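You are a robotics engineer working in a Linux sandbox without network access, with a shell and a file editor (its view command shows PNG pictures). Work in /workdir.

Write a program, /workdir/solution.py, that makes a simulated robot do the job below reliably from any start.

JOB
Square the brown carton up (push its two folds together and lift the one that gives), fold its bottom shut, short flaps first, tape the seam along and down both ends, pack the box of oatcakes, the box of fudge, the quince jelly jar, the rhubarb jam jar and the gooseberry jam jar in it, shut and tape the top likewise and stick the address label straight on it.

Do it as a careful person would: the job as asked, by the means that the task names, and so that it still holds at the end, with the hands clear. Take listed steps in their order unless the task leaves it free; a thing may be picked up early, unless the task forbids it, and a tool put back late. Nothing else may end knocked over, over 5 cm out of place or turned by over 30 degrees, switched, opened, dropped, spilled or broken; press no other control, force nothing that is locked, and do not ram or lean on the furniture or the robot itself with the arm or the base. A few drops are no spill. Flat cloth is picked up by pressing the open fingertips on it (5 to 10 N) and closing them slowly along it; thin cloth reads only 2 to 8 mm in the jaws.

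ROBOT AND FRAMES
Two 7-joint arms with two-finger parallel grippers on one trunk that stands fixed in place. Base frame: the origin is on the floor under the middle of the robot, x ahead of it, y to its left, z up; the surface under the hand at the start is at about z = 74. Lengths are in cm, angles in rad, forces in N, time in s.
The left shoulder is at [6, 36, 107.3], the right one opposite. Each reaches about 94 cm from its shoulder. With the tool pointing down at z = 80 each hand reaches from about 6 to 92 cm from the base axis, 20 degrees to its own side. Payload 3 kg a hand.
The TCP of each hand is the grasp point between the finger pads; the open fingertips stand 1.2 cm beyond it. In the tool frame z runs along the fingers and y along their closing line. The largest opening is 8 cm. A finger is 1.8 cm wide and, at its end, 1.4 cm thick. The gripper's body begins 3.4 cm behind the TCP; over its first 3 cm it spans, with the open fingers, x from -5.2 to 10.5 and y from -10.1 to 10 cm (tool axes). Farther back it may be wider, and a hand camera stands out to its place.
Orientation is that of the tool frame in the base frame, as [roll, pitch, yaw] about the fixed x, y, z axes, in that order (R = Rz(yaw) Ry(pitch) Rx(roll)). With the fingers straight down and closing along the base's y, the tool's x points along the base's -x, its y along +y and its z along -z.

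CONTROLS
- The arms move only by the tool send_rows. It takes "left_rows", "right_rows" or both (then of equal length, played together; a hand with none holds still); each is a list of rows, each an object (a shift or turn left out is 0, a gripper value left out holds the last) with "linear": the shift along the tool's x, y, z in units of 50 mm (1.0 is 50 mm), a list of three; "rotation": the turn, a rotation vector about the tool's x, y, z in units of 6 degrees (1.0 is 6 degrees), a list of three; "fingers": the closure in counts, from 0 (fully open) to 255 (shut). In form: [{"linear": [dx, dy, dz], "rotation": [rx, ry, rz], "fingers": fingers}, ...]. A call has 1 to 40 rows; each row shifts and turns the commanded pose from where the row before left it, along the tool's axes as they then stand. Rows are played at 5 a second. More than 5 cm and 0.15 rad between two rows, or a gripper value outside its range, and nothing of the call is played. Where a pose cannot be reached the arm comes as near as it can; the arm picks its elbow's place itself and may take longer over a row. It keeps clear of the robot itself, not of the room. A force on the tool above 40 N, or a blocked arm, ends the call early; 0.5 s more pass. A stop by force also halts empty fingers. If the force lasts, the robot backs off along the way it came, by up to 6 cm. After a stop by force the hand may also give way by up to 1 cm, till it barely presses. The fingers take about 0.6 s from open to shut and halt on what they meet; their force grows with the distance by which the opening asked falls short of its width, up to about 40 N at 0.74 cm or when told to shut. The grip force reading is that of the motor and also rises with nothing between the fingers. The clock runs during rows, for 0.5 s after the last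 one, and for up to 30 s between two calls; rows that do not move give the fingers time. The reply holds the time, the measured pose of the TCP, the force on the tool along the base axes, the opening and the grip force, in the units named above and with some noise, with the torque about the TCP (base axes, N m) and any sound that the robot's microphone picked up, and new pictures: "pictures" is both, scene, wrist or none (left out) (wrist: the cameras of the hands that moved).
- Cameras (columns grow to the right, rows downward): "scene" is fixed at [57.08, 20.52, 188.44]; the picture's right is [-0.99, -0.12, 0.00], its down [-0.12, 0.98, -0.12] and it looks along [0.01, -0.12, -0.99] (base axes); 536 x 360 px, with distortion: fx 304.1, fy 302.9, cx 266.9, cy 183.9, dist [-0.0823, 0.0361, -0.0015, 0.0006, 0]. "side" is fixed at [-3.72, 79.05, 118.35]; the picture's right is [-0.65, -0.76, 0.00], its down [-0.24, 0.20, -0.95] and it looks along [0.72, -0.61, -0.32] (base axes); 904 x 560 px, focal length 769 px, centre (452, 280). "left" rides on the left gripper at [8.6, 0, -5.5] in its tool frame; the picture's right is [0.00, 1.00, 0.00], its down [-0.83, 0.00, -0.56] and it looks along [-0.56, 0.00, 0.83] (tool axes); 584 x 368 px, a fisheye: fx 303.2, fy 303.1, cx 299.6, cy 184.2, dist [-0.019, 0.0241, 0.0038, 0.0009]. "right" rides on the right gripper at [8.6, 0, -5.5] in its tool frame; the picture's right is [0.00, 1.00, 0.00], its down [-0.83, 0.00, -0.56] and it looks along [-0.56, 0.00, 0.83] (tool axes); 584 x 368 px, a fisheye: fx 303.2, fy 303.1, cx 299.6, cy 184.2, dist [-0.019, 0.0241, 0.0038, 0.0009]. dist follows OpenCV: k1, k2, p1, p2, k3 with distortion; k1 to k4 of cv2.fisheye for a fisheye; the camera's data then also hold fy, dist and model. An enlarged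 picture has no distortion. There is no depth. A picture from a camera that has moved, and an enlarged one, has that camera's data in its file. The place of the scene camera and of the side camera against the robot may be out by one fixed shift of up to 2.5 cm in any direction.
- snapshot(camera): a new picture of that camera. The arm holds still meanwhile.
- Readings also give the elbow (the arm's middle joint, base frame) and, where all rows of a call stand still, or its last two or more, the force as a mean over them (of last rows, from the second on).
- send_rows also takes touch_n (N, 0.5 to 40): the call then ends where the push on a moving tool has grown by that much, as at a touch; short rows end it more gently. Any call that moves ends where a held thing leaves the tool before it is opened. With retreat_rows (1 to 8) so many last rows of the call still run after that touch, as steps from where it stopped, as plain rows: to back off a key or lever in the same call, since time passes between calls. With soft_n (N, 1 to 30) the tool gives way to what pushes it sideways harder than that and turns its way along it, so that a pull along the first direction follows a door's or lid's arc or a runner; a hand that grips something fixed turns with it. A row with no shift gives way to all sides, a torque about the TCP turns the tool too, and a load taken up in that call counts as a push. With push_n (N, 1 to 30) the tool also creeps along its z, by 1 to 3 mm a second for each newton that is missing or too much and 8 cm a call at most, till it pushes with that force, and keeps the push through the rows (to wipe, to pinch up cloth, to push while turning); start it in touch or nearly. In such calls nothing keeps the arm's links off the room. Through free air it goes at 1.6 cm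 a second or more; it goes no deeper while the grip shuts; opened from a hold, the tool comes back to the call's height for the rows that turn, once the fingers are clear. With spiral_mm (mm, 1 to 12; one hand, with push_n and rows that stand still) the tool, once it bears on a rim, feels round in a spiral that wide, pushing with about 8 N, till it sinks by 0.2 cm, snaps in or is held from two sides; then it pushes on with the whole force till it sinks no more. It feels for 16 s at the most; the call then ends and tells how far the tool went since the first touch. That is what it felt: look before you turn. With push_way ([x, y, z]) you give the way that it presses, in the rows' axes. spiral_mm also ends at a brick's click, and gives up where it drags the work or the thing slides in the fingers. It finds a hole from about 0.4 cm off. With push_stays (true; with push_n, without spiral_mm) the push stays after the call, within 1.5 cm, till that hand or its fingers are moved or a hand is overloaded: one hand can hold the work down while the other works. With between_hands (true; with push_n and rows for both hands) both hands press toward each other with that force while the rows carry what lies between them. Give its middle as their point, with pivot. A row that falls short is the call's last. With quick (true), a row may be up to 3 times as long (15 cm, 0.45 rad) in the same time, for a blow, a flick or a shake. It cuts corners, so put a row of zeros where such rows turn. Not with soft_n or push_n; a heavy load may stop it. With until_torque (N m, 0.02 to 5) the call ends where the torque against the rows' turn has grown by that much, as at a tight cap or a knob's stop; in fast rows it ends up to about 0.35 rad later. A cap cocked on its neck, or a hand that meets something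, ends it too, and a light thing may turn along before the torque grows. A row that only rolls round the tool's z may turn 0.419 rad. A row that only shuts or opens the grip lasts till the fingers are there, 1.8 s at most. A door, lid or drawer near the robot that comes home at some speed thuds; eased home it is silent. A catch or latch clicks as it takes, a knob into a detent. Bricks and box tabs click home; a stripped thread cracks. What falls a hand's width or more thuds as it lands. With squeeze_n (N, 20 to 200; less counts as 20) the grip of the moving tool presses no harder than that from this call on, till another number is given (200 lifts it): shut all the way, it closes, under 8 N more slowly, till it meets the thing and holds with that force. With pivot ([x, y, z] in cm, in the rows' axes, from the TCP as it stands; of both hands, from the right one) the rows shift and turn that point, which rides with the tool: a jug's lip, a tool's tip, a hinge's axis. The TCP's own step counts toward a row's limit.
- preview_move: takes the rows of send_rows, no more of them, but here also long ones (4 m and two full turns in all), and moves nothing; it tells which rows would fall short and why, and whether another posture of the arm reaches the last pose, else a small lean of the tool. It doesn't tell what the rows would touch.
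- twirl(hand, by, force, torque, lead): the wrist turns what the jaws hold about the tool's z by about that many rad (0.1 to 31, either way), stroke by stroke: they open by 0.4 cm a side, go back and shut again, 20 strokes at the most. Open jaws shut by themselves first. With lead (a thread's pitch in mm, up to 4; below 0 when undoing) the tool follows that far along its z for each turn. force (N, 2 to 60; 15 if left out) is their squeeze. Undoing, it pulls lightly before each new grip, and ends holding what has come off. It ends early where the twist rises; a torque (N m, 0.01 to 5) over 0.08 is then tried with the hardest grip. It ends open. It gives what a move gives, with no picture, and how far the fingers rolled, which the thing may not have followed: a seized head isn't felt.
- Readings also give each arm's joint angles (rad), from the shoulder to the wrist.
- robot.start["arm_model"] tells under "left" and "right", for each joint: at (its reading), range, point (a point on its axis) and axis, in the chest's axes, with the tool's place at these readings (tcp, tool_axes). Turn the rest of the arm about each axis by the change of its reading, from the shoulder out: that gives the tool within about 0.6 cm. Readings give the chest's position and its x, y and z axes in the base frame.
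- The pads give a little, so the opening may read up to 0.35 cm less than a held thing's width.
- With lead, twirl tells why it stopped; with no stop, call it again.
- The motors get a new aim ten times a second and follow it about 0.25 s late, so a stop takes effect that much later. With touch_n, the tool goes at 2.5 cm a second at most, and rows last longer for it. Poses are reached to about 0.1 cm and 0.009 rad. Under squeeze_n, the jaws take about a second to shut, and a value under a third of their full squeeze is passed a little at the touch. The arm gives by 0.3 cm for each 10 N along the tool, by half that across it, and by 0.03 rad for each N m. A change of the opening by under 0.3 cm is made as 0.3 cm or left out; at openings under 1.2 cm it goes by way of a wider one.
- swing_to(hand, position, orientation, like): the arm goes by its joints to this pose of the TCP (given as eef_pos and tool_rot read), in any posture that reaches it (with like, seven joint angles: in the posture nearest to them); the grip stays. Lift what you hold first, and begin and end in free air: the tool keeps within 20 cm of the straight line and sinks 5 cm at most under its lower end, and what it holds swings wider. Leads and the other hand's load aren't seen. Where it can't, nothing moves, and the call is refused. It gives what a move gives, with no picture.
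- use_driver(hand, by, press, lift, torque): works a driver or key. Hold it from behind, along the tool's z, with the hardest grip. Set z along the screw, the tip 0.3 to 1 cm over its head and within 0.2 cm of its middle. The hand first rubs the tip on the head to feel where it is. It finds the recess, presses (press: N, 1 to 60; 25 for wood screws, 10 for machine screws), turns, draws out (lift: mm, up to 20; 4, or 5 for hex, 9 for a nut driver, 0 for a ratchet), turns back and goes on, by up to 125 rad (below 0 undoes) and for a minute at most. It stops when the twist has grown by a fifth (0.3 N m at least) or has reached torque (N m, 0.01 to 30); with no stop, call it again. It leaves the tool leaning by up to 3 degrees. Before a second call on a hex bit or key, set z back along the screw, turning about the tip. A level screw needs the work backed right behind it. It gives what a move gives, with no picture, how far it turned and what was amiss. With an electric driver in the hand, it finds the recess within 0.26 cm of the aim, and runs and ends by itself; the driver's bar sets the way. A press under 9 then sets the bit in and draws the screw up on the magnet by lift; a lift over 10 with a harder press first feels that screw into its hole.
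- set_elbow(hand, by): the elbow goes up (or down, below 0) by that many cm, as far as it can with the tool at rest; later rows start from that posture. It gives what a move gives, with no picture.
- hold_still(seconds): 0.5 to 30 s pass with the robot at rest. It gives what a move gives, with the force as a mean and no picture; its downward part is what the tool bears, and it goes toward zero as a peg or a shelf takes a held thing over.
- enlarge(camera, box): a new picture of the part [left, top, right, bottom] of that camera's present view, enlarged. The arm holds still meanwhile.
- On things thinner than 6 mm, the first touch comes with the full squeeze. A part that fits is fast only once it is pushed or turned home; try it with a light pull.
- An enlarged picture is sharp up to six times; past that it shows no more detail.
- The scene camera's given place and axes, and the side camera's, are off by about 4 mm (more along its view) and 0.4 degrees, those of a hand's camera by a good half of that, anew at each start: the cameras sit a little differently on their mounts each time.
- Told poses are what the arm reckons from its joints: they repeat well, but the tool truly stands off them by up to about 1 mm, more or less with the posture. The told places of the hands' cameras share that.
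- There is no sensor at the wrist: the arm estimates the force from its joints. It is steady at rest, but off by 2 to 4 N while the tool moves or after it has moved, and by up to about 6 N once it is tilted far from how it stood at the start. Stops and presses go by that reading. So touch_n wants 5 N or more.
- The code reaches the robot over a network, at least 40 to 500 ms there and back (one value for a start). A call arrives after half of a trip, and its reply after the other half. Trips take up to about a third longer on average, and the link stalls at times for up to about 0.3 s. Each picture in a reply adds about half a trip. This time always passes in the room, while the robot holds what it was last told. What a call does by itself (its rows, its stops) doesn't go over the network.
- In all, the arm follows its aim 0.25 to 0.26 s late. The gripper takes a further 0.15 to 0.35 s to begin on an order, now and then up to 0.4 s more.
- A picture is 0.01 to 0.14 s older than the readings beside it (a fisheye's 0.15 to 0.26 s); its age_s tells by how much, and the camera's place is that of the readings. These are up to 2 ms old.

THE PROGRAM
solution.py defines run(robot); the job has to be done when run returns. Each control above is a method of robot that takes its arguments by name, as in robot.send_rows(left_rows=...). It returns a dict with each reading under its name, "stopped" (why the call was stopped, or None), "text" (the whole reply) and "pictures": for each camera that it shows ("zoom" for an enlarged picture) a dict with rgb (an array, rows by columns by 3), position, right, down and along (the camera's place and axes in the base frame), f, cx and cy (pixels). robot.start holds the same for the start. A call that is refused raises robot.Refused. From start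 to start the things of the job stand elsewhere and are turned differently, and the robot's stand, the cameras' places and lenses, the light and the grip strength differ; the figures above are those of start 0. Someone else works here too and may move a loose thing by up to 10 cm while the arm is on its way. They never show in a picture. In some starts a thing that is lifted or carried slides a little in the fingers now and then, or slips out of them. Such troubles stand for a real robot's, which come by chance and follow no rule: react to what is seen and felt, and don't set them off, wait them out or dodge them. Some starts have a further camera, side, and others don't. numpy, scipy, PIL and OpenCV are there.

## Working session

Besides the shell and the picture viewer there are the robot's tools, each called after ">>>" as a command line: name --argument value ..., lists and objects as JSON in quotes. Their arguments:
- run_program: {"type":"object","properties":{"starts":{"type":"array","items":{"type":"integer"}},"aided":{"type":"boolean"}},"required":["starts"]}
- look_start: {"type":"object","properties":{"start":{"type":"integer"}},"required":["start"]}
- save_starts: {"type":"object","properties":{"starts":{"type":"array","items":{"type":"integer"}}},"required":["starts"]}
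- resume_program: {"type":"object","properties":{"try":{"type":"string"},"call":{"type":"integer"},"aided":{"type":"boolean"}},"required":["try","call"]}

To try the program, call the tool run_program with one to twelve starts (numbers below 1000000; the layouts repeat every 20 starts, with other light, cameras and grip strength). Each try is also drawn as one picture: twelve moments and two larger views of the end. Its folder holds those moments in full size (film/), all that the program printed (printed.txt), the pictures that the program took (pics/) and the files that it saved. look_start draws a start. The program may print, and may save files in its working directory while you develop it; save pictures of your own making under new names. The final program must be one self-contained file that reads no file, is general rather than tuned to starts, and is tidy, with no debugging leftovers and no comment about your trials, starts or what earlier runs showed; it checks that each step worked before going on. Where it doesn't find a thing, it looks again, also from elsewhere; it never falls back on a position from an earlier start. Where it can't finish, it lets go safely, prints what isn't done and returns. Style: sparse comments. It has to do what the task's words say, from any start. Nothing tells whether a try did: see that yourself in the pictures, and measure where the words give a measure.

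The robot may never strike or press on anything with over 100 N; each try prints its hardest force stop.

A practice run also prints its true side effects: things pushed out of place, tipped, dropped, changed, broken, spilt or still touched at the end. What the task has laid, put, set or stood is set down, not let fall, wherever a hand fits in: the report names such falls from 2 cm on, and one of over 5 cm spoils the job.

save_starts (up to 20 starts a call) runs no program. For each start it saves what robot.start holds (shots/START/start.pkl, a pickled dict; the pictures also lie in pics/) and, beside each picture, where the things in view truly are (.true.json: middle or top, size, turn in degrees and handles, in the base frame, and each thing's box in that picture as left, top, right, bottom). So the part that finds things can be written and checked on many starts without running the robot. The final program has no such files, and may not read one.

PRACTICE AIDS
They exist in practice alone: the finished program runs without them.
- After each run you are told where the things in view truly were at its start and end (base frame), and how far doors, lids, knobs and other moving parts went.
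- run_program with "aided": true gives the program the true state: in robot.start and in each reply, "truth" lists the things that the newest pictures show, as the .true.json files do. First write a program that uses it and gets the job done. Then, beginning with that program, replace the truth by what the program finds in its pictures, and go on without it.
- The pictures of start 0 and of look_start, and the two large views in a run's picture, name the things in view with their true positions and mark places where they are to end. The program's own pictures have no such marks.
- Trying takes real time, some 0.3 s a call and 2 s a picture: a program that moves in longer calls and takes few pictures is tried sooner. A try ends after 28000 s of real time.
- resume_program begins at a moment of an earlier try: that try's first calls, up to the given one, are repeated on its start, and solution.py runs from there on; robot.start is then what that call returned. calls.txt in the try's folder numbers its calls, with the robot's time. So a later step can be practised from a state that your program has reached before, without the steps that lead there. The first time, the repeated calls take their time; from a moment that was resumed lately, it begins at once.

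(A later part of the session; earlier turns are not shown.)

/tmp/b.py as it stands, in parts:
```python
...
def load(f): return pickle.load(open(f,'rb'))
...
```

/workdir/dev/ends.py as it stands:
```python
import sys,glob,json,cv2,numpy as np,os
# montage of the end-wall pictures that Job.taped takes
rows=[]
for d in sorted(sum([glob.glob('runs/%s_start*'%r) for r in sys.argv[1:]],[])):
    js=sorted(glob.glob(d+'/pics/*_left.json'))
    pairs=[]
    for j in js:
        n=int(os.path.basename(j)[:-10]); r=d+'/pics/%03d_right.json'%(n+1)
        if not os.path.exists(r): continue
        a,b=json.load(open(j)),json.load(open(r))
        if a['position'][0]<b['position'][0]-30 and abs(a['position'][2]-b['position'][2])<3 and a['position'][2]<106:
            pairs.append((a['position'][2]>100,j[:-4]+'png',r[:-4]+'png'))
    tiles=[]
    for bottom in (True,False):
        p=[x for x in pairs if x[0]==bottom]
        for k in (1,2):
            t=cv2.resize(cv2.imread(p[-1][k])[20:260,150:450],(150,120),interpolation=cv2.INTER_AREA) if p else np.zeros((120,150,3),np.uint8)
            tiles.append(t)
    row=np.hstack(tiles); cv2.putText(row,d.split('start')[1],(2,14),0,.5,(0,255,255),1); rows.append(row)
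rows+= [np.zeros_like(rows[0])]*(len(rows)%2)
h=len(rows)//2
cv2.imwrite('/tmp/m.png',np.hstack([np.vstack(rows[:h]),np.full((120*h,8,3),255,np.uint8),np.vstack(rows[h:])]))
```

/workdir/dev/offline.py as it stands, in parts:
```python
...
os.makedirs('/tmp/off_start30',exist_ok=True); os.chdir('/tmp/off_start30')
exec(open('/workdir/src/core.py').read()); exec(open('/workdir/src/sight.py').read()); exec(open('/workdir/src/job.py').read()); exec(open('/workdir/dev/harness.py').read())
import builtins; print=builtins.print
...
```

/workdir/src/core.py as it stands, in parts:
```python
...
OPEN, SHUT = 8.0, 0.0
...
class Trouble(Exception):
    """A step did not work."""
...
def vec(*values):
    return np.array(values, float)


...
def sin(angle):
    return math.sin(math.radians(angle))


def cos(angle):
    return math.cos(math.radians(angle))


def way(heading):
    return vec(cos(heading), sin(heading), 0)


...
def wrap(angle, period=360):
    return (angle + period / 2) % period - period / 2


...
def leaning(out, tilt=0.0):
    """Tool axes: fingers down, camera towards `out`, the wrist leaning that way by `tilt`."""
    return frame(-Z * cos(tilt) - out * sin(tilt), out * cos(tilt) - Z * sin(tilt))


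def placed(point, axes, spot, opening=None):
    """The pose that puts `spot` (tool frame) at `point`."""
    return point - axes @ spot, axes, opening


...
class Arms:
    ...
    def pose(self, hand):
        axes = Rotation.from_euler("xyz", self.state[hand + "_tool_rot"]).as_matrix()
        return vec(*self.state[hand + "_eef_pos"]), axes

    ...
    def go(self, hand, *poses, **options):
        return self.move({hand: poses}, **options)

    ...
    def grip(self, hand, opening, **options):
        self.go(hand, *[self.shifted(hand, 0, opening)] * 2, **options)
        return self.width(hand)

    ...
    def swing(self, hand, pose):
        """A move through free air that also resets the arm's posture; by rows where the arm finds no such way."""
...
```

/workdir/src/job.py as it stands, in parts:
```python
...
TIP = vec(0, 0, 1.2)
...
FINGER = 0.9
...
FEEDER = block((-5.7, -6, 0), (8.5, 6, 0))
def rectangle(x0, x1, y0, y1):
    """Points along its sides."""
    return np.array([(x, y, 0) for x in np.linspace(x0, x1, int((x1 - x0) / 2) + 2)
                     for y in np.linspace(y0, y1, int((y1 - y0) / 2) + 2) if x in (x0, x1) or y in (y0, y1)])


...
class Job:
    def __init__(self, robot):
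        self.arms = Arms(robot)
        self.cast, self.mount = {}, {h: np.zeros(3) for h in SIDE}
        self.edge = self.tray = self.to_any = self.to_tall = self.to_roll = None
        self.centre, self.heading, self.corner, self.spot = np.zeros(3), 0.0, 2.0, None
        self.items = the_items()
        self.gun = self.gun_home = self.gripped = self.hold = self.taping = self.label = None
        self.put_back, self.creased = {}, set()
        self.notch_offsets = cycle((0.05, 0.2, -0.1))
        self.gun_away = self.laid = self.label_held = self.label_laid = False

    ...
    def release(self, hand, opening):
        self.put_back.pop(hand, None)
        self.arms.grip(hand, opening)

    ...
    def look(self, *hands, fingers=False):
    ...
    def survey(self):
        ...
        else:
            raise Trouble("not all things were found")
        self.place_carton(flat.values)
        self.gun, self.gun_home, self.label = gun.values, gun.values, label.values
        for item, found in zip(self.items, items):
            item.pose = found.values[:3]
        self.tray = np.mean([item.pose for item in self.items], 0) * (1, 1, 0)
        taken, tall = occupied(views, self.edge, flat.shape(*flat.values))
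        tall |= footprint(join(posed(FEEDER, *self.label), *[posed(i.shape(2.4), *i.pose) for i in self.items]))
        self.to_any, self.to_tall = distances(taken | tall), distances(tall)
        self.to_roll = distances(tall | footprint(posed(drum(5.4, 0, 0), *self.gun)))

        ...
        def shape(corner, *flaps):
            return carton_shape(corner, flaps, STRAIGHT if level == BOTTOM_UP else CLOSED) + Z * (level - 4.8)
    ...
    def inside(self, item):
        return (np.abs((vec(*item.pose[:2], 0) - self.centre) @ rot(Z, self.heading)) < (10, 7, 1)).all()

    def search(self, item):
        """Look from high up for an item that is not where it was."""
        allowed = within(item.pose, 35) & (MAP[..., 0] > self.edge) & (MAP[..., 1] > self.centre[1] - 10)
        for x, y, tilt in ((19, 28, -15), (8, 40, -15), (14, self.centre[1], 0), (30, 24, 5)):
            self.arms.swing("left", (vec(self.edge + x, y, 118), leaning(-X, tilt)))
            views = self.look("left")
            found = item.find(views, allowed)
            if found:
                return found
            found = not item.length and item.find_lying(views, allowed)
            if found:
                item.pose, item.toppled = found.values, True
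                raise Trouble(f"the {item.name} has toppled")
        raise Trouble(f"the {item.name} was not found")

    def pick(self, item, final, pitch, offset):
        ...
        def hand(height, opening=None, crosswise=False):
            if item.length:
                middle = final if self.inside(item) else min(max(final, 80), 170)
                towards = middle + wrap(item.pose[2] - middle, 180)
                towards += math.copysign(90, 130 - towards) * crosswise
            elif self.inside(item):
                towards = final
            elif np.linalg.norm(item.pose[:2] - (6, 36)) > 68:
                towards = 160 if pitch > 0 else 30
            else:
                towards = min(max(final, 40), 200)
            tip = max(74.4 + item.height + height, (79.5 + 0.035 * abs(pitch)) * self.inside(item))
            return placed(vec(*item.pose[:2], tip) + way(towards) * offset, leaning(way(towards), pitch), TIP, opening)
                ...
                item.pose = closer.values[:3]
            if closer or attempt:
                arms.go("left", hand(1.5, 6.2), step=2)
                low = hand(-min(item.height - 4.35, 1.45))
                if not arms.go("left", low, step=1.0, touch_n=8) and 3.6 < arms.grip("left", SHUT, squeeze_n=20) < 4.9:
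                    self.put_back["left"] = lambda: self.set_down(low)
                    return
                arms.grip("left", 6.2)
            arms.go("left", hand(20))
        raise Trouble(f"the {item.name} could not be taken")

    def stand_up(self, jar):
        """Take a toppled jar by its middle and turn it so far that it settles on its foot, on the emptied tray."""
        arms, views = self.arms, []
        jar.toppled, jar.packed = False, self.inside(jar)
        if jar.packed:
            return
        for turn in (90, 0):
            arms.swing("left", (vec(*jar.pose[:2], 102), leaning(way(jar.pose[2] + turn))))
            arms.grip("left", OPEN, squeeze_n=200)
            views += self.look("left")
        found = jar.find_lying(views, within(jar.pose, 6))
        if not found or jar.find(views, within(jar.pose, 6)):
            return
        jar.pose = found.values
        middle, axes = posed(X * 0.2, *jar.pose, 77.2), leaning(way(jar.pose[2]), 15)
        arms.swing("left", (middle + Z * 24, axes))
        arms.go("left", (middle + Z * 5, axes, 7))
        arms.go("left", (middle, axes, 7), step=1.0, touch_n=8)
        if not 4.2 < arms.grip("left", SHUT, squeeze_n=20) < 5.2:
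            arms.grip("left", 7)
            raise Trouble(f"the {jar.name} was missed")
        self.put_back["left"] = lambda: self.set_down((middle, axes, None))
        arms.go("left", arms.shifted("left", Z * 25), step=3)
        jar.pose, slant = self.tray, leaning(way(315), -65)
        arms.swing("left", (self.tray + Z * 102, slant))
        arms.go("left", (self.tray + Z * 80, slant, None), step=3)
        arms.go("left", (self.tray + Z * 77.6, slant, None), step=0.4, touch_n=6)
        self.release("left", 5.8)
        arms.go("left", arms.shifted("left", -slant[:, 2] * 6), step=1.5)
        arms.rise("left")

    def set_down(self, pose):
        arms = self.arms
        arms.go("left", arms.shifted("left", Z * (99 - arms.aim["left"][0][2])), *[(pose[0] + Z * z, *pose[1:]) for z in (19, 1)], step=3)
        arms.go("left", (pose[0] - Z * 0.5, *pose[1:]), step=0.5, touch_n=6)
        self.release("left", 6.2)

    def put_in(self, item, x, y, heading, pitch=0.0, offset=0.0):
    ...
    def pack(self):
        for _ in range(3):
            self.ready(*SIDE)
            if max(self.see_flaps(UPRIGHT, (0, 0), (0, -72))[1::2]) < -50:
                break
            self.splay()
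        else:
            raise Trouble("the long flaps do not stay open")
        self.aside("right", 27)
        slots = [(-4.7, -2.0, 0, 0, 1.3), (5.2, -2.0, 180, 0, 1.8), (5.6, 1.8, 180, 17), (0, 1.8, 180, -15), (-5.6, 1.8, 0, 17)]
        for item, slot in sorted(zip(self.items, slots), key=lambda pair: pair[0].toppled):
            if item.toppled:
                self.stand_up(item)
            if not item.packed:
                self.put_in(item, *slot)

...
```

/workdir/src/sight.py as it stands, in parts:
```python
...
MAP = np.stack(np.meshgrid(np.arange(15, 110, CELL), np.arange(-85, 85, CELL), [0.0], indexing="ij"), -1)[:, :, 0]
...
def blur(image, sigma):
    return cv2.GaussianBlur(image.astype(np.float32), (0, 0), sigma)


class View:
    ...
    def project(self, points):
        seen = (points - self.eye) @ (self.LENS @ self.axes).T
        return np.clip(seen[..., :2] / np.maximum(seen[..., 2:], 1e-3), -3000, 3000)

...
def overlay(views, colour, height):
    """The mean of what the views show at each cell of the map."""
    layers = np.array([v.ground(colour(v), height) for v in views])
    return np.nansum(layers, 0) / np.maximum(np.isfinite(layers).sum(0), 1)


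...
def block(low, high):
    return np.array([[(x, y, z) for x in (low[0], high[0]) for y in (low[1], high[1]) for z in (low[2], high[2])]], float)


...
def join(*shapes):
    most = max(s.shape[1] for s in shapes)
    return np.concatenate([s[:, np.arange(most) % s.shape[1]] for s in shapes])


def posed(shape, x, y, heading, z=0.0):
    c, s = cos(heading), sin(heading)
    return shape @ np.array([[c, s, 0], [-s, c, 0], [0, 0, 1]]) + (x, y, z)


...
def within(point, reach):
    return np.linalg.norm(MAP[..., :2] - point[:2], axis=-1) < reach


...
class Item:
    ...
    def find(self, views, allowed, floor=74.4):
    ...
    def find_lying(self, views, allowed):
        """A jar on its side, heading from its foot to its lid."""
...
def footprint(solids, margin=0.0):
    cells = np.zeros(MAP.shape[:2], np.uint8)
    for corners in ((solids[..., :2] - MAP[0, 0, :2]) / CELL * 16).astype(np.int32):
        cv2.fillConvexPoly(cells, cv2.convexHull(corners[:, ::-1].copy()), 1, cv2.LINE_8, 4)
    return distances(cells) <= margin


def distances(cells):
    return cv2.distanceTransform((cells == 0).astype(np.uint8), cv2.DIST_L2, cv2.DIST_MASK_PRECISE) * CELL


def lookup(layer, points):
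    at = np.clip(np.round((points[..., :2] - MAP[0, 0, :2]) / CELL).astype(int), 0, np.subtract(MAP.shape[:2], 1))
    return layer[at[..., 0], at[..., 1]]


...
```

View /tmp/m.png

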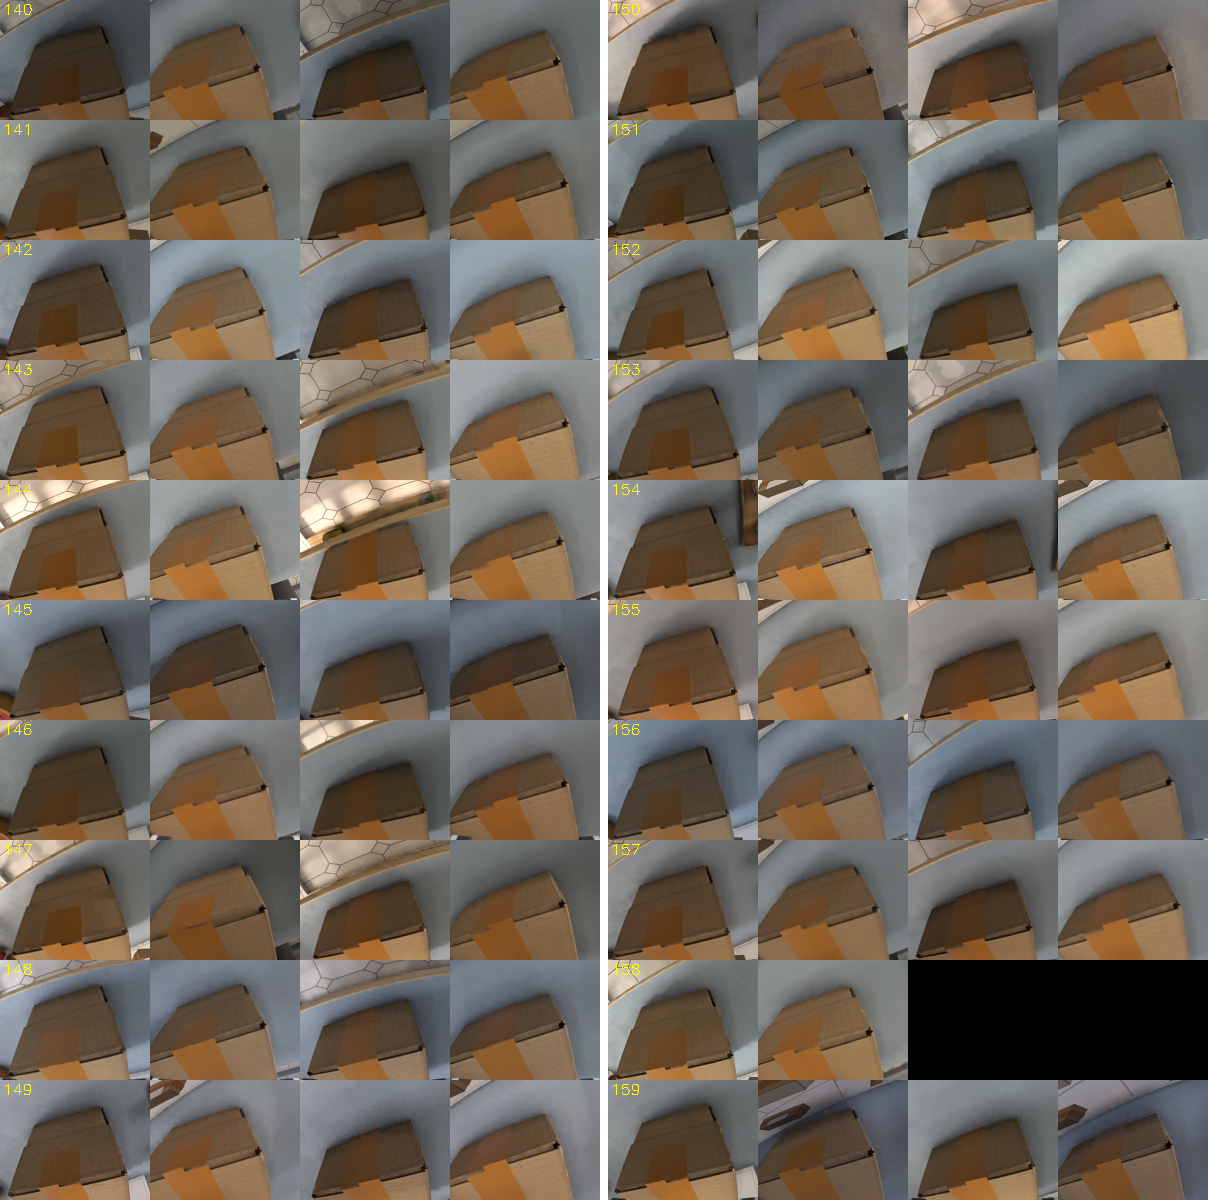

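```bash
cd /workdir; grep -n "^class \|^def \|    def " src/sight.py | tr '\n' ';' | cut -c1-2600; echo; sed -n '/^class Item/,/^def find_flat/p' src/sight.py | head -120
```

```text
6:def ramp(value, start, end):;10:def blur(image, sigma):;14:class View:;18:    def __init__(self, picture, cast=(0.0, 0.0), fingers=False):;30:    def project(self, points):;34:    def ground(self, layer, height):;40:    def outline(self, solids, last=1):;51:    def hide(self, solids):;57:    def stripe(self, point, across):;67:    def hue(self, angle, spread, least, full):;72:    def table(self):;75:    def card(self):;78:    def red(self):;81:    def vivid(self):;84:    def deep_red(self):;87:    def gold(self):;90:    def leaf(self):;93:    def purple(self):;96:    def blue(self):;99:    def ware(self):;103:    def paper(self):;109:def overlay(views, colour, height):;115:def table_cast(picture):;125:def table_edge(views):;133:def block(low, high):;137:def drum(radius, bottom, top, x=0.0, y=0.0):;141:def join(*shapes):;146:def posed(shape, x, y, heading, z=0.0):;151:def carton_shape(corner, upper, lower):;170:def lying_shape(corner):;175:class Fit:;178:    def __init__(self, views, colour, shape, guesses, spreads, scales=(0, 5, 2), stiff=0.0):;191:            def merit(values):;198:    def contrast(view, colour, scale):;203:    def outline(view, solids):;206:    def score(self, layers, values):;211:    def climb(self, merit, basis):;225:    def measure(self):;237:def within(point, reach):;241:def seek(layer, size, allowed, fit, good):;256:def find_flat(views, allowed):;259:    def fit(x, y):;273:def find_gun(views, allowed):;274:    def fit(x, y):;280:class GunFit(Fit):;283:    def __init__(self, views, *rest):;287:    def score(self, layers, values):;293:    def outline(view, solids):;298:def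 fallen_gun(x, y, heading, slope, roll, lift):;304:def find_fallen_gun(views, allowed):;305:    def shape(*values):;309:    def fit(x, y):;320:def handle_in_grip(view):;325:    def ray(row):;344:def find_label(views, allowed, height=LABEL_HEIGHT):;345:    def fit(x, y):;357:class Item:;360:    def __init__(self, name, tint, height, length=None):;364:    def shape(self, extent):;370:    def colour(self, view):;379:    def find(self, views, allowed, floor=74.4):;380:        def fit(x, y):;389:    def find_lying(self, views, allowed):;391:        def fit(x, y):;400:def the_items():;406:def footprint(solids, margin=0.0):;413:def distances(cells):;417:def lookup(layer, points):;422:def occupied(views, edge, carton):;424:    def shows(colour):;427:    def solid(cells):;

class Item:
    """A box, known by the colour around its top, or a jar, known by its lid."""

    def __init__(self, name, tint, height, length=None):
        self.name, self.tint, self.height, self.length = name, tint, height, length
        self.pose, self.packed, self.toppled = None, False, False

    def shape(self, extent):
        """The extent is how far the colour shows down a box's sides, or out to a lid's rim."""
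        if self.length:
            return block((-self.length / 2, -2, self.height - np.clip(extent, 1.5, self.height)), (self.length / 2, 2, self.height))
        return drum(extent, self.height - 0.8, self.height)

    def colour(self, view):
        colour = cv2.morphologyEx(self.tint(view).astype(np.float32), cv2.MORPH_OPEN, np.ones((3, 3)))
        if self.length:
            size = int(min(1500 / (view.eye[2] - 80), 120)) | 1
            joined = cv2.morphologyEx(((colour > 0.5) & view.known).astype(np.uint8), cv2.MORPH_CLOSE, np.ones((size, size)))
            for contour in cv2.findContours(joined, cv2.RETR_EXTERNAL, cv2.CHAIN_APPROX_SIMPLE)[0]:
                cv2.fillConvexPoly(colour, cv2.convexHull(contour), 1.0)
        return colour

    def find(self, views, allowed, floor=74.4):
        def fit(x, y):
            turns = range(0, 180, 12) if self.length else [0]
            guesses = [(x + dx, y + dy, a, extent) for dx in (-1, 0, 1) for dy in (-1, 0, 1) for a in turns
                       for extent in ((2, 4, 5.5) if self.length else (1.9,))]
            return Fit(views, self.colour, lambda x, y, heading, extent: posed(self.shape(extent), x, y, heading, floor),
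                       guesses, (0.6, 0.6, 5, 1) if self.length else (0.6, 0.6, 0, 0.1), (8, 4, 2))
        return seek(overlay(views, self.colour, floor + self.height - 0.5), 5 if self.length else 3.5, allowed, fit,
                    lambda f: f.around < 0.3 and (f.inside > 0.6 if self.length else f.inside > 0.75 and 1.4 < f.values[3] < 2.4))

    def find_lying(self, views, allowed):
        """A jar on its side, heading from its foot to its lid."""
        def fit(x, y):
            fits = []
            for side in (0, 90, 180, 270):
                guesses = [(x - d * cos(a), y - d * sin(a), a) for a in range(side, side + 90, 15) for d in (-1, 1, 2.5)]
                fits.append(Fit(views, View.ware, lambda *pose: posed(LYING_JAR, *pose, 76.7), guesses, (0.7, 0.7, 10), (8, 4, 2)))
            return max(fits, key=lambda found: found.merit)
        return seek(overlay(views, self.colour, 77.5), 2.5, allowed, fit, lambda f: f.inside > 0.75 and f.around < 0.35)


def the_items():
    return [Item("box of oatcakes", View.blue, 6.0, 10.0), Item("box of fudge", View.purple, 5.5, 7.5),
            Item("quince jelly jar", View.gold, 6.2), Item("rhubarb jam jar", View.deep_red, 6.2),
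            Item("gooseberry jam jar", View.leaf, 6.2)]


def footprint(solids, margin=0.0):
    cells = np.zeros(MAP.shape[:2], np.uint8)
    for corners in ((solids[..., :2] - MAP[0, 0, :2]) / CELL * 16).astype(np.int32):
        cv2.fillConvexPoly(cells, cv2.convexHull(corners[:, ::-1].copy()), 1, cv2.LINE_8, 4)
    return distances(cells) <= margin


def distances(cells):
    return cv2.distanceTransform((cells == 0).astype(np.uint8), cv2.DIST_L2, cv2.DIST_MASK_PRECISE) * CELL


def lookup(layer, points):
    at = np.clip(np.round((points[..., :2] - MAP[0, 0, :2]) / CELL).astype(int), 0, np.subtract(MAP.shape[:2], 1))
    return layer[at[..., 0], at[..., 1]]


def occupied(views, edge, carton):
    """Cells where no view shows the table or the flat carton, and those of them that show neither wood nor tape gun."""
    def shows(colour):
        return np.nan_to_num([v.ground(colour(v), TABLE) for v in views]).max(0) > 0.5

    def solid(cells):
        return cv2.morphologyEx(cells.astype(np.uint8), cv2.MORPH_OPEN, np.ones((3, 3))) > 0
    taken = solid(~shows(View.table) & (MAP[..., 0] > edge + 1) & ~footprint(carton, 1.0))
    return taken, solid(taken & ~shows(lambda v: ramp(v.warm, 0.3, 0.4)))
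```

```bash
cd /workdir; ls runs/089_start158/pics/*_left.png | tail -42 | xargs -n1 basename | tr '\n' ' '; python3 - <<'EOF'
import glob,cv2,numpy as np
f=sorted(glob.glob('/workdir/runs/089_start158/pics/*_left.png'))
im=[cv2.imread(x) for x in (f[-5],f[-3],f[-2],f[-1])]
cv2.imwrite('/tmp/m.png',np.vstack([np.hstack(im[:2]),np.hstack(im[2:])]))
EOF
```

```text
305_left.png 310_left.png 313_left.png 317_left.png 319_left.png 326_left.png 328_left.png 337_left.png 342_left.png 344_left.png 349_left.png 351_left.png 358_left.png 360_left.png 369_left.png 374_left.png 376_left.png 383_left.png 385_left.png 394_left.png 396_left.png 404_left.png 409_left.png 412_left.png 416_left.png 418_left.png 425_left.png 427_left.png 436_left.png 441_left.png 443_left.png 450_left.png 452_left.png 460_left.png 462_left.png 470_left.png 475_left.png 477_left.png 485_left.png 487_left.png 495_left.png 497_left.png 
```

View /tmp/m.png

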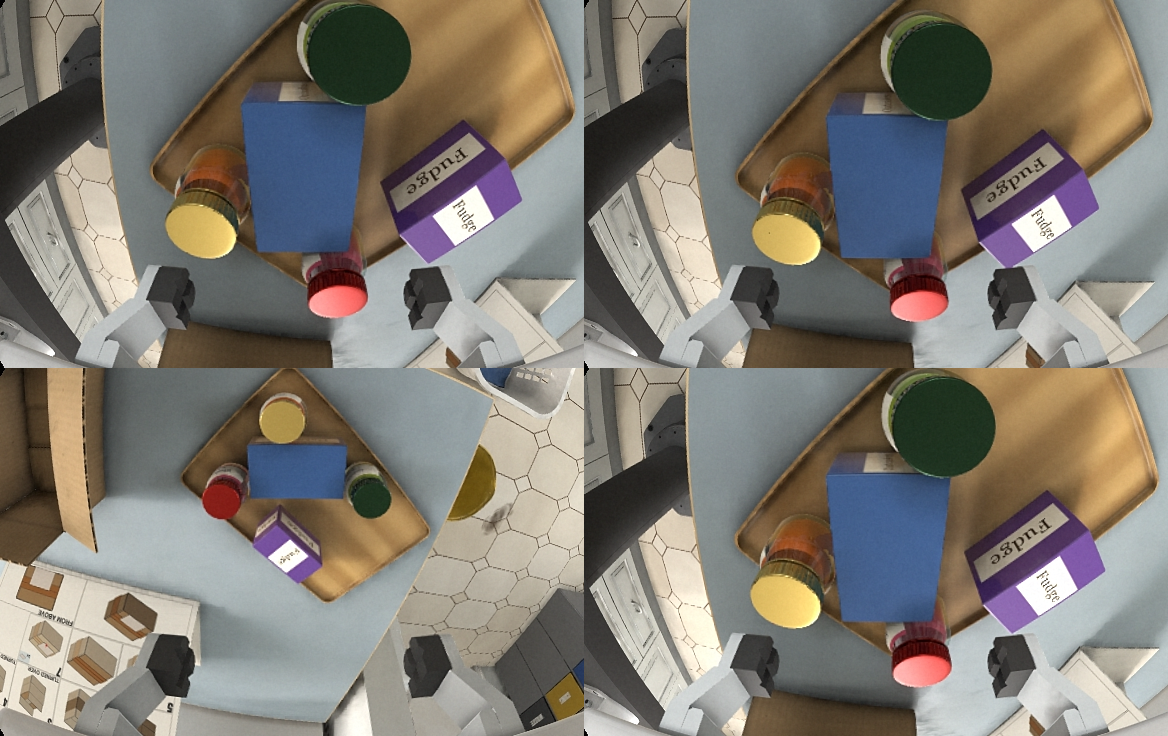

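```bash
cd /workdir
for s in 150 151 152 158 159; do echo "$s: $(sed -n 15,85p runs/089_start$s/calls.txt | awk '{k=($4=="send_rows")?"r":($4=="swing_to")?"W":($4=="snapshot")?"S":$4; printf "%s%.0f ", k, $2}')"; done
```

```text
150: W25 S25 r26 W29 W33 S33 S33 r38 r39 r41 r42 r44 W46 W47 S47 S47 r51 r52 r54 r56 r58 W59 W60 S60 S60 r63 r69 r72 r74 r76 r79 r81 r85 r90 r94 r95 W98 W99 S99 S100 W101 W102 S102 S102 r105 W108 r110 r112 r113 r115 r122 r123 r124 r125 r126 W128 W131 S131 S132 W134 W134 S135 S135 r137 r139 r146 r149 r150 W152 W154 S154 
151: W25 S25 r26 W30 W34 S34 S34 r38 r39 r44 r46 r47 W48 W50 S50 S50 r53 r59 r61 r64 r66 r69 r71 r72 r73 r75 r76 r78 W80 W81 S81 S82 r85 r90 r93 r95 r96 r98 r100 r104 r109 r113 r114 W115 W117 S117 S117 W118 W119 S120 S120 r123 W125 r128 r130 r132 r133 r142 r143 r144 r146 r147 r148 W150 W153 S153 S153 W156 W156 S157 S157 
152: S17 W22 S23 W28 S28 r29 W32 W35 S35 S36 r40 r41 r45 r47 r49 W50 W51 S51 S51 r54 r60 r62 r65 r66 r68 r69 r71 W73 W74 S74 S74 r77 r83 r85 r88 r90 r93 r95 r99 r103 r108 r109 W111 W112 S112 S113 W114 W115 S115 S115 r119 W121 r124 r126 r127 r128 r136 r138 r139 r140 r141 W143 W147 S147 S147 W150 W150 S151 S151 r153 r155 
158: W24 S24 r25 W28 W31 S31 S31 r36 r38 r42 r43 r45 W47 W48 S48 S49 r51 r57 r60 r62 r63 r65 r66 r68 W69 W70 S70 S70 r73 r79 r82 r84 r85 r86 r88 r90 W92 W93 S93 S93 r97 r102 r105 r107 r110 r112 r114 r119 r123 r127 r129 W131 W132 S132 S132 W134 W135 S135 S135 r138 W140 r143 r145 r146 r148 r154 r155 r157 r158 r159 W161 
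159: W25 S25 r26 W29 W32 S32 S33 r37 r38 r41 r43 r45 W46 W47 S47 S47 r51 r53 r55 r56 r58 W59 W60 S60 S60 r63 r69 r72 r74 r75 r77 r78 r80 W82 W83 S83 S83 r86 r92 r94 r97 r99 r102 r104 r108 r112 r116 r118 W119 W121 S121 S121 W122 W123 S124 S124 r126 W129 r132 r134 r135 r136 r145 r146 r147 r150 r151 r152 W153 W157 S157 
```

```bash
cd /workdir
sed -n 14,108p src/sight.py | grep -v '^$' | sed -n '1,48p;78,86p'; sed -n '175,255p' src/sight.py | grep -v '^$'
```

```text
class View:
    """A hand camera's picture without distortion, its colours taken relative to the table's."""
    LENS = np.array([[290.0, 0, 400], [0, 290.0, 230], [0, 0, 1]])
    def __init__(self, picture, cast=(0.0, 0.0), fingers=False):
        self.eye = vec(*picture["position"])
        self.axes = np.array([picture[k] for k in ("right", "down", "along")], float)
        lens = np.array([[picture["f"], 0, picture["cx"]], [0, picture.get("fy", picture["f"]), picture["cy"]], [0, 0, 1]])
        model = cv2.fisheye if picture.get("model") == "fisheye" else cv2
        maps = model.initUndistortRectifyMap(lens, vec(*picture.get("dist", [0] * 4)), np.eye(3), self.LENS,
                                             (800, 430 if fingers else 315), cv2.CV_32FC1)
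        rgb = picture["rgb"].astype(np.float32)
        self.known = cv2.remap(np.ones(rgb.shape[:2], np.float32), *maps, cv2.INTER_LINEAR) > 0.99
        r, g, b = np.log(cv2.remap(blur(rgb, 0.7), *maps, cv2.INTER_LINEAR, borderMode=cv2.BORDER_REPLICATE) + 6).transpose(2, 0, 1)
        self.warm, self.green, self.light = r - b - cast[0], g - (r + b) / 2 - cast[1], (r + g + b) / 3
    def project(self, points):
        seen = (points - self.eye) @ (self.LENS @ self.axes).T
        return np.clip(seen[..., :2] / np.maximum(seen[..., 2:], 1e-3), -3000, 3000)
    def ground(self, layer, height):
        """The layer as it would lie on the map at that height; NaN where it is not seen."""
        at = self.project(MAP + Z * height).astype(np.float32)
        layer = np.where(self.known, blur(layer, 1), np.nan).astype(np.float32)
        return cv2.remap(layer, at[..., 0], at[..., 1], cv2.INTER_NEAREST, borderValue=np.nan)
    def outline(self, solids, last=1):
        """Mask of the convex solids and the part of the picture that it covers. With last=0 the last solid hides the others."""
        at = self.project(solids)
        size = self.known.shape[::-1]
        low = np.clip(at.min((0, 1)) - 8, 0, np.subtract(size, 1)).astype(int)
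        high = np.clip(at.max((0, 1)) + 9, low + 1, size).astype(int)
        mask = np.zeros((high - low)[::-1], np.uint8)
        for number, corners in enumerate(((at - low) * 16).astype(np.int32), 1):
            cv2.fillConvexPoly(mask, cv2.convexHull(corners), last if number == len(solids) else 1, cv2.LINE_8, 4)
        return mask, (slice(low[1], high[1]), slice(low[0], high[0]))
    def hide(self, solids):
        solids = solids[((solids - self.eye) @ self.axes[2]).min(1) > 3]
        if len(solids):
            mask, part = self.outline(solids)
            self.known[part] &= mask == 0
    def stripe(self, point, across):
        """How much redder the colour is about the point than beside the width of the tape."""
        offsets = vec(-1.5, -1, -0.5, 0.5, 1, 1.5, -5, -4.4, -3.8, 3.8, 4.4, 5)
        at = self.project(point + across * offsets[:, None]).astype(np.float32)
        red = np.where(self.known, blur(self.warm / 2 - self.green, 1), np.nan)
        red = cv2.remap(red, at[None, :, 0], at[None, :, 1], cv2.INTER_NEAREST, borderValue=np.nan)[0]
        return np.nan_to_num(np.median(red[:6]) - np.median(red[6:]))
    # How much each pixel looks like a material, from 0 to 1.
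    def hue(self, angle, spread, least, full):
        warm = self.warm - 0.15
        off = np.abs(wrap(np.degrees(np.arctan2(self.green, warm)) - angle))
class Fit:
    """The values for which a shape's outline best matches a colour in the views."""
    def __init__(self, views, colour, shape, guesses, spreads, scales=(0, 5, 2), stiff=0.0):
        self.views, self.shape = views, shape
        self.colours = [colour(v).astype(np.float32) for v in views]
        self.values, spreads = None, vec(*spreads)
        self.random = np.random.default_rng(0)
        for scale in scales:
            if scale:
                layers = [self.contrast(v, c, scale) for v, c in zip(views, self.colours)]
            else:
                layers = [(c - 0.2 - 0.8 * v.table() * (1 - c)) * v.known for v, c in zip(views, self.colours)]
            if self.values is None:
                self.values = first = vec(*max(guesses, key=lambda guess: self.score(layers, guess)))
            def merit(values):
                return self.score(layers, values) - (scale or 10) * np.sum(stiff * np.abs(values - first))
            self.climb(merit, np.diag(spreads * (scale or 10) / 10)[spreads > 0])
        self.merit = self.score(layers, self.values)
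        self.measure()
    @staticmethod
    def contrast(view, colour, scale):
        weight = view.known.astype(np.float32)
        return (colour - blur(colour * weight, scale) / np.maximum(blur(weight, scale), 1e-3)) * weight
    @staticmethod
    def outline(view, solids):
        return view.outline(solids)
    def score(self, layers, values):
        solids = self.shape(*values)
        outlines = [view.outline(solids) for view in self.views]
        return sum(float((layer[part] * mask).sum()) for layer, (mask, part) in zip(layers, outlines))
    def climb(self, merit, basis):
        """An evolution strategy: the cloud of trial values moves to its best members and takes their shape."""
        size, best = len(basis), (merit(self.values), self.values)
        middle, spread = np.zeros(size), np.eye(size)
        for _ in range(4 + size):
            trials = self.random.multivariate_normal(middle, spread, 8 + 4 * size)
            merits = np.array([merit(self.values + t @ basis) for t in trials])
            elite = trials[np.argsort(-merits)[:2 + size]]
            best = max(best, (merits.max(), self.values + elite[0] @ basis), key=lambda pair: pair[0])
            spread = 0.4 * spread + 0.6 * (elite - middle).T @ (elite - middle) / len(elite)
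            middle = elite.mean(0)
        last = self.values + middle @ basis
        self.values = last if merit(last) >= best[0] else best[1]
    def measure(self):
        """Shares of the colour within and around the outline, and of bare table within it."""
        sums = np.zeros(5)
        for view, colour in zip(self.views, self.colours):
            mask, part = self.outline(view, self.shape(*self.values))
            inner = cv2.erode(mask, np.ones((3, 3))) * view.known[part]
            rim = (cv2.dilate(mask, np.ones((15, 15))) - cv2.dilate(mask, np.ones((5, 5)))) * view.known[part]
            sums += [inner.sum(), rim.sum(), (colour[part] * inner).sum(), (colour[part] * rim).sum(), (view.table()[part] * inner).sum()]
        self.pixels = sums[0]
        self.inside, self.around, self.bare = sums[2:] / np.maximum(sums[[0, 1, 0]], 1)
def within(point, reach):
    return np.linalg.norm(MAP[..., :2] - point[:2], axis=-1) < reach
def seek(layer, size, allowed, fit, good):
    """Try the fit where patches of that size stand out on the map; None if it is nowhere good."""
    patch, surround = (cv2.blur(layer.astype(np.float32), (int(s / CELL) | 1,) * 2) for s in (size, 2.2 * size))
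    merit = np.where(allowed, blur(patch - 0.7 * surround, 1), 0)
    for _ in range(3):
        if merit.max() < 0.1:
            break
        spot = MAP[np.unravel_index(np.argmax(merit), merit.shape)]
        found = fit(*spot[:2])
        if good(found):
            return found
        merit[within(spot, size)] = 0
    return None
```

```bash
cd /workdir; cat > /tmp/spots.py <<'EOF'
import glob,pickle,re
exec('\n'.join(open('/workdir/src/%s.py'%n).read() for n in ('core','sight','job')))
seen={}
for f in sorted(glob.glob('/workdir/runs/0[78]*/state_*_6.pkl')):
    s=int(re.search(r'start(\d+)',f).group(1)); seen[s%20]=f
for k,f in sorted(seen.items()):
    d=pickle.load(open(f,'rb')); edge=d['edge']; c=d['spot']
    spots=np.array([(x,y,0) for x in np.arange(edge+6,edge+45) for y in range(0,75)])
    x,y,_=spots.T
    out=[]
    for zone in (rectangle(-5,5,-8.5,8.5),rectangle(-5,5,-8.5,3)):
        room=[lookup(d['to_any'],spots[:,None]+zone).min(1), lookup(d['to_any'],spots)-3, lookup(d['to_tall'],spots[:,None]+rectangle(-10,10,-9,9)).min(1)+3,
          np.maximum(np.abs(x-c[0])-21,y-c[1]-24), 74-np.hypot(x-6,y-36), np.hypot(x-6,y-36)-27]
        m=np.min(room,0); i=m.argmax(); out.append('%.1f at %s'%(m[i],spots[i,:2].round()))
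    print(k,f.split('/')[-2],f.split('_')[-2],'edge %.0f'%edge,c[:2].round(),out)
EOF
python3 /tmp/spots.py
```

```text
0 078_start60 0236 edge 42 [56.  6.] ['0.0 at [48. 30.]', '2.1 at [48. 56.]']
1 083_start81 0191 edge 28 [48.  9.] ['2.2 at [68. 50.]', '3.0 at [66. 55.]']
2 083_start82 0190 edge 36 [54. 10.] ['2.4 at [78. 33.]', '2.5 at [78. 36.]']
3 083_start83 0189 edge 47 [58.  3.] ['6.0 at [53. 34.]', '6.5 at [53. 34.]']
4 083_start84 0191 edge 47 [58. 15.] ['5.0 at [53. 44.]', '6.0 at [53. 45.]']
5 083_start85 0191 edge 37 [58. -1.] ['3.0 at [74. 45.]', '3.0 at [74. 45.]']
6 083_start86 0203 edge 42 [59.  1.] ['0.0 at [48. 25.]', '1.5 at [48. 52.]']
7 078_start47 0219 edge 42 [54.  7.] ['1.8 at [77. 49.]', '2.4 at [75. 55.]']
8 083_start88 0281 edge 48 [60. -4.] ['0.0 at [54. 41.]', '0.0 at [54. 41.]']
9 078_start69 0215 edge 32 [54.  0.] ['0.0 at [38. 24.]', '1.0 at [38. 48.]']
10 077_start50 0183 edge 37 [56.  3.] ['1.0 at [79. 36.]', '1.4 at [78. 45.]']
11 078_start51 0306 edge 32 [50.  9.] ['3.0 at [70. 52.]', '3.0 at [68. 60.]']
12 078_start52 0205 edge 32 [48. 11.] ['1.0 at [74. 36.]', '2.0 at [73. 37.]']
13 083_start93 0214 edge 42 [56.  4.] ['7.0 at [48. 35.]', '7.0 at [48. 35.]']
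14 078_start54 0183 edge 28 [48.  7.] ['3.5 at [66. 35.]', '4.0 at [66. 35.]']
15 078_start55 0195 edge 32 [52.  7.] ['1.0 at [76. 27.]', '2.0 at [74. 28.]']
16 083_start96 0190 edge 37 [56.  2.] ['1.5 at [78. 44.]', '1.5 at [77. 50.]']
17 083_start97 0192 edge 37 [54.  4.] ['3.0 at [77. 36.]', '3.0 at [77. 36.]']
18 078_start58 0192 edge 48 [60. -7.] ['0.0 at [54. 33.]', '0.0 at [54. 33.]']
19 078_start79 0193 edge 26 [49.  8.] ['0.0 at [32. 42.]', '0.7 at [32. 53.]']
```

```bash
cd /workdir; python3 - <<'EOF'
p='src/sight.py'; s=open(p).read()
def sub(a,b):
    global s
    assert s.count(a)==1,(a,s.count(a)); s=s.replace(a,b)
sub('''    def shape(self, extent):
        """The extent is how far the colour shows down a box's sides, or out to a lid's rim."""
        if self.length:
            return block((-self.length / 2, -2, self.height - np.clip(extent, 1.5, self.height)), (self.length / 2, 2, self.height))
''','''    def shape(self, extent, lying=False):
        """The extent is how far the colour shows down a box's sides, or out to a lid's rim."""
        if self.length:
            width, top = (self.height, BOX_DEPTH) if lying else (BOX_DEPTH, self.height)
            return block((-self.length / 2, -width / 2, top - np.clip(extent, 1.5, top)), (self.length / 2, width / 2, top))
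''')
sub('''    def find(self, views, allowed, floor=74.4):''','''    def find(self, views, allowed, lying=False):''')
sub('''posed(self.shape(extent), x, y, heading, floor),''','''posed(self.shape(extent, lying), x, y, heading, TRAY),''')
sub('''overlay(views, self.colour, floor + self.height - 0.5)''','''overlay(views, self.colour, TRAY + self.height - 0.5)''')
sub('''        """A jar on its side, heading from its foot to its lid."""
        def fit(x, y):
''','''        """A box on its face, or a jar on its side, heading from its foot to its lid."""
        if self.length:
            return self.find(views, allowed, lying=True)

        def fit(x, y):
''')
sub('''

def the_items():''','''
    def foot_shows(self, views, heading):
        """How plain a lying box is on its right side; its top bears a label."""
        side = posed(np.linspace((-1.5, -self.height / 2, 2), (1.5, -self.height / 2, 2), 5), *self.pose[:2], heading, TRAY)
        view = max(views, key=lambda v: v.eye @ way(heading - 90))
        at = view.project(side).astype(np.float32)
        return cv2.remap(blur(self.tint(view), 1), at[None, :, 0], at[None, :, 1], cv2.INTER_NEAREST).sum()


def the_items():''')
open(p,'w').write(s)

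p='src/job.py'; s=open(p).read()
sub('''self.edge = self.tray = self.to_any = self.to_tall = self.to_roll = None''','''self.edge = self.tray = self.to_any = self.to_tall = self.to_roll = self.to_tray = None''')
sub('''        tall |= footprint(join(posed(FEEDER, *self.label), *[posed(i.shape(2.4), *i.pose) for i in self.items]))
''','''        goods = join(*[posed(i.shape(2.4), *i.pose) for i in self.items])
        tall |= footprint(join(posed(FEEDER, *self.label), goods))
        self.to_tray = distances(footprint(goods.reshape(1, -1, 3)))
''')
sub('''found = not item.length and item.find_lying(views, allowed)
            if found:
                item.pose, item.toppled = found.values, True''','''found = item.find_lying(views, allowed)
            if found:
                item.pose, item.toppled = found.values[:3], True''')
sub('''            tip = max(74.4 + item.height''','''            tip = max(TRAY + item.height''')
sub('''            arms.go("left", hand(20))
        raise Trouble(f"the {item.name} could not be taken")
''','''            arms.go("left", hand(20))
            if item.length and self.see_toppled(item):
                raise Trouble(f"the {item.name} has toppled")
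        raise Trouble(f"the {item.name} could not be taken")

    def see_toppled(self, box):
        """Whether the box lies on its face. If so, its heading is made such that its foot is on the right."""
        heading, views = 110 + wrap(box.pose[2] - 110, 180), []
        for side in (-90, 90):
            self.arms.swing("left", (vec(*box.pose[:2], 101) + way(heading + side) * 10, leaning(way(heading))))
            self.arms.grip("left", OPEN, squeeze_n=200)
            views += self.look("left")
        upright, lying = (box.find(views, within(box.pose, 6), lying) for lying in (False, True))
        box.toppled = bool(lying) and not (upright and upright.merit > lying.merit)
        if box.toppled:
            box.pose = lying.values[:3]
            box.pose[2] = max(box.pose[2], box.pose[2] + 180, key=lambda heading: box.foot_shows(views, heading))
            for item in self.items:
                found = not (item.packed or item.toppled) and item.find(views, within(item.pose, 8))
                item.pose = found.values[:3] if found else item.pose
        return box.toppled

    def tip_back(self, box):
        """Move a lying box to where the tray is empty, and tip it onto its foot by pressing on that edge."""
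        arms, half = self.arms, box.height / 2
        if not self.see_toppled(box) or self.inside(box):
            return
        room = distances(footprint(join(*[posed(i.shape(2.4), *i.pose) for i in self.items if i is not box and not i.packed])))
        offset = max(np.linspace(-0.3, 0.3, 7) * box.length,
                     key=lambda x: min(lookup(room, posed(rectangle(x - 1, x + 1, -5.2, 5.2), *box.pose)).min(), 1.5) - 0.1 * abs(x))
        turn = wrap(box.pose[2] - 110, 180) + 110 - box.pose[2]
        swept, fingers = rectangle(-box.length / 2, box.length / 2, -half - BOX_DEPTH, half), rectangle(-3.5, 3.5, -half - 7, half + 2.2)
        spots, plans = MAP[self.to_tray == 0][::3], []
        for heading in np.arange(0, 201, 10) - turn:
            under, beside = (spots[:, None] + posed(points, 0, 0, heading) for points in (swept, np.r_[swept, fingers]))
            merit = np.minimum(lookup(room, beside).min(1), 1.5) - lookup(self.to_tray, under).max(1)
            plans.append((merit.max(), *spots[merit.argmax(), :2], heading))
        target = vec(*max(plans)[1:])

        def hand(pose, height, opening=None):
            return placed(posed(X * offset, *pose, TRAY + BOX_DEPTH - 1.5 + height), leaning(way(pose[2] + turn)), TIP, opening)
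        arms.swing("left", hand(box.pose, 22))
        arms.go("left", hand(box.pose, 5, box.height + 1.2))
        if arms.go("left", hand(box.pose, 0), step=1.0, touch_n=8) or abs(arms.grip("left", SHUT, squeeze_n=20) - box.height) > 0.6:
            arms.grip("left", box.height + 1.2)
            raise Trouble(f"the {box.name} was missed")
        self.put_back["left"] = lambda: self.set_down(hand(box.pose, 0), box.height + 1.2)
        arms.go("left", hand(box.pose, 8), *[hand(box.pose + (target - box.pose) * t, 8) for t in np.linspace(0, 1, 7)[1:]], step=3)
        arms.go("left", hand(target, 1.5))
        arms.go("left", hand(target, -0.3), step=0.5, touch_n=6)
        self.release("left", box.height + 1.2)
        box.pose = target
        arms.go("left", hand(target, 8))

        def press(y, z):
            axes = leaning(way(110 + wrap(target[2] - 20, 180)))
            return placed(posed(-Y * (half + FINGER + y), *target, TRAY + z), axes, TIP, 4.2)
        arms.go("left", press(-0.7, 9), press(-0.7, 5))
        arms.go("left", *[press(3.75 * sin(a) - 0.7 * cos(a), 3.75 * cos(a) + 0.7 * sin(a)) for a in range(0, 61, 6)], press(5, 3), step=0.4)
        arms.go("left", press(5, 20))
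        box.pose, box.toppled = target + way(target[2] - 90) * (half + BOX_DEPTH / 2), False
''')
sub('''    def set_down(self, pose):''','''    def set_down(self, pose, opening=6.2):''')
sub('''        arms.go("left", (pose[0] - Z * 0.5, *pose[1:]), step=0.5, touch_n=6)
        self.release("left", 6.2)''','''        arms.go("left", (pose[0] - Z * 0.5, *pose[1:]), step=0.5, touch_n=6)
        self.release("left", opening)''')
sub('''        for item, slot in sorted(zip(self.items, slots), key=lambda pair: pair[0].toppled):
            if item.toppled:
                self.stand_up(item)
''','''        for item, slot in sorted(zip(self.items, slots), key=lambda pair: (not pair[0].length, pair[0].toppled)):
            if item.toppled:
                (self.tip_back if item.length else self.stand_up)(item)
''')
open(p,'w').write(s)
EOF
sed -n 1,5p src/sight.py; grep -n "74\.4\|LABEL_HEIGHT =\|LYING_JAR =\|floor" src/sight.py; sed -n '/^def join/,/^def carton_shape/p' src/sight.py
```

```text
# The table as a map with cells of half a centimetre.
CELL = 0.5
MAP = np.stack(np.meshgrid(np.arange(15, 110, CELL), np.arange(-85, 85, CELL), [0.0], indexing="ij"), -1)[:, :, 0]


341:LABEL, LABEL_HEIGHT = block((-5.7, -3.8, 0), (5.7, 3.8, 0)), 81.5
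354:LYING_JAR = join(drum(2.35, -3.1, 1.2), drum(2.05, 2.0, 3.1)) @ np.array([-Z, Y, X])
def join(*shapes):
    most = max(s.shape[1] for s in shapes)
    return np.concatenate([s[:, np.arange(most) % s.shape[1]] for s in shapes])


def posed(shape, x, y, heading, z=0.0):
    c, s = cos(heading), sin(heading)
    return shape @ np.array([[c, s, 0], [-s, c, 0], [0, 0, 1]]) + (x, y, z)


def carton_shape(corner, upper, lower):
```

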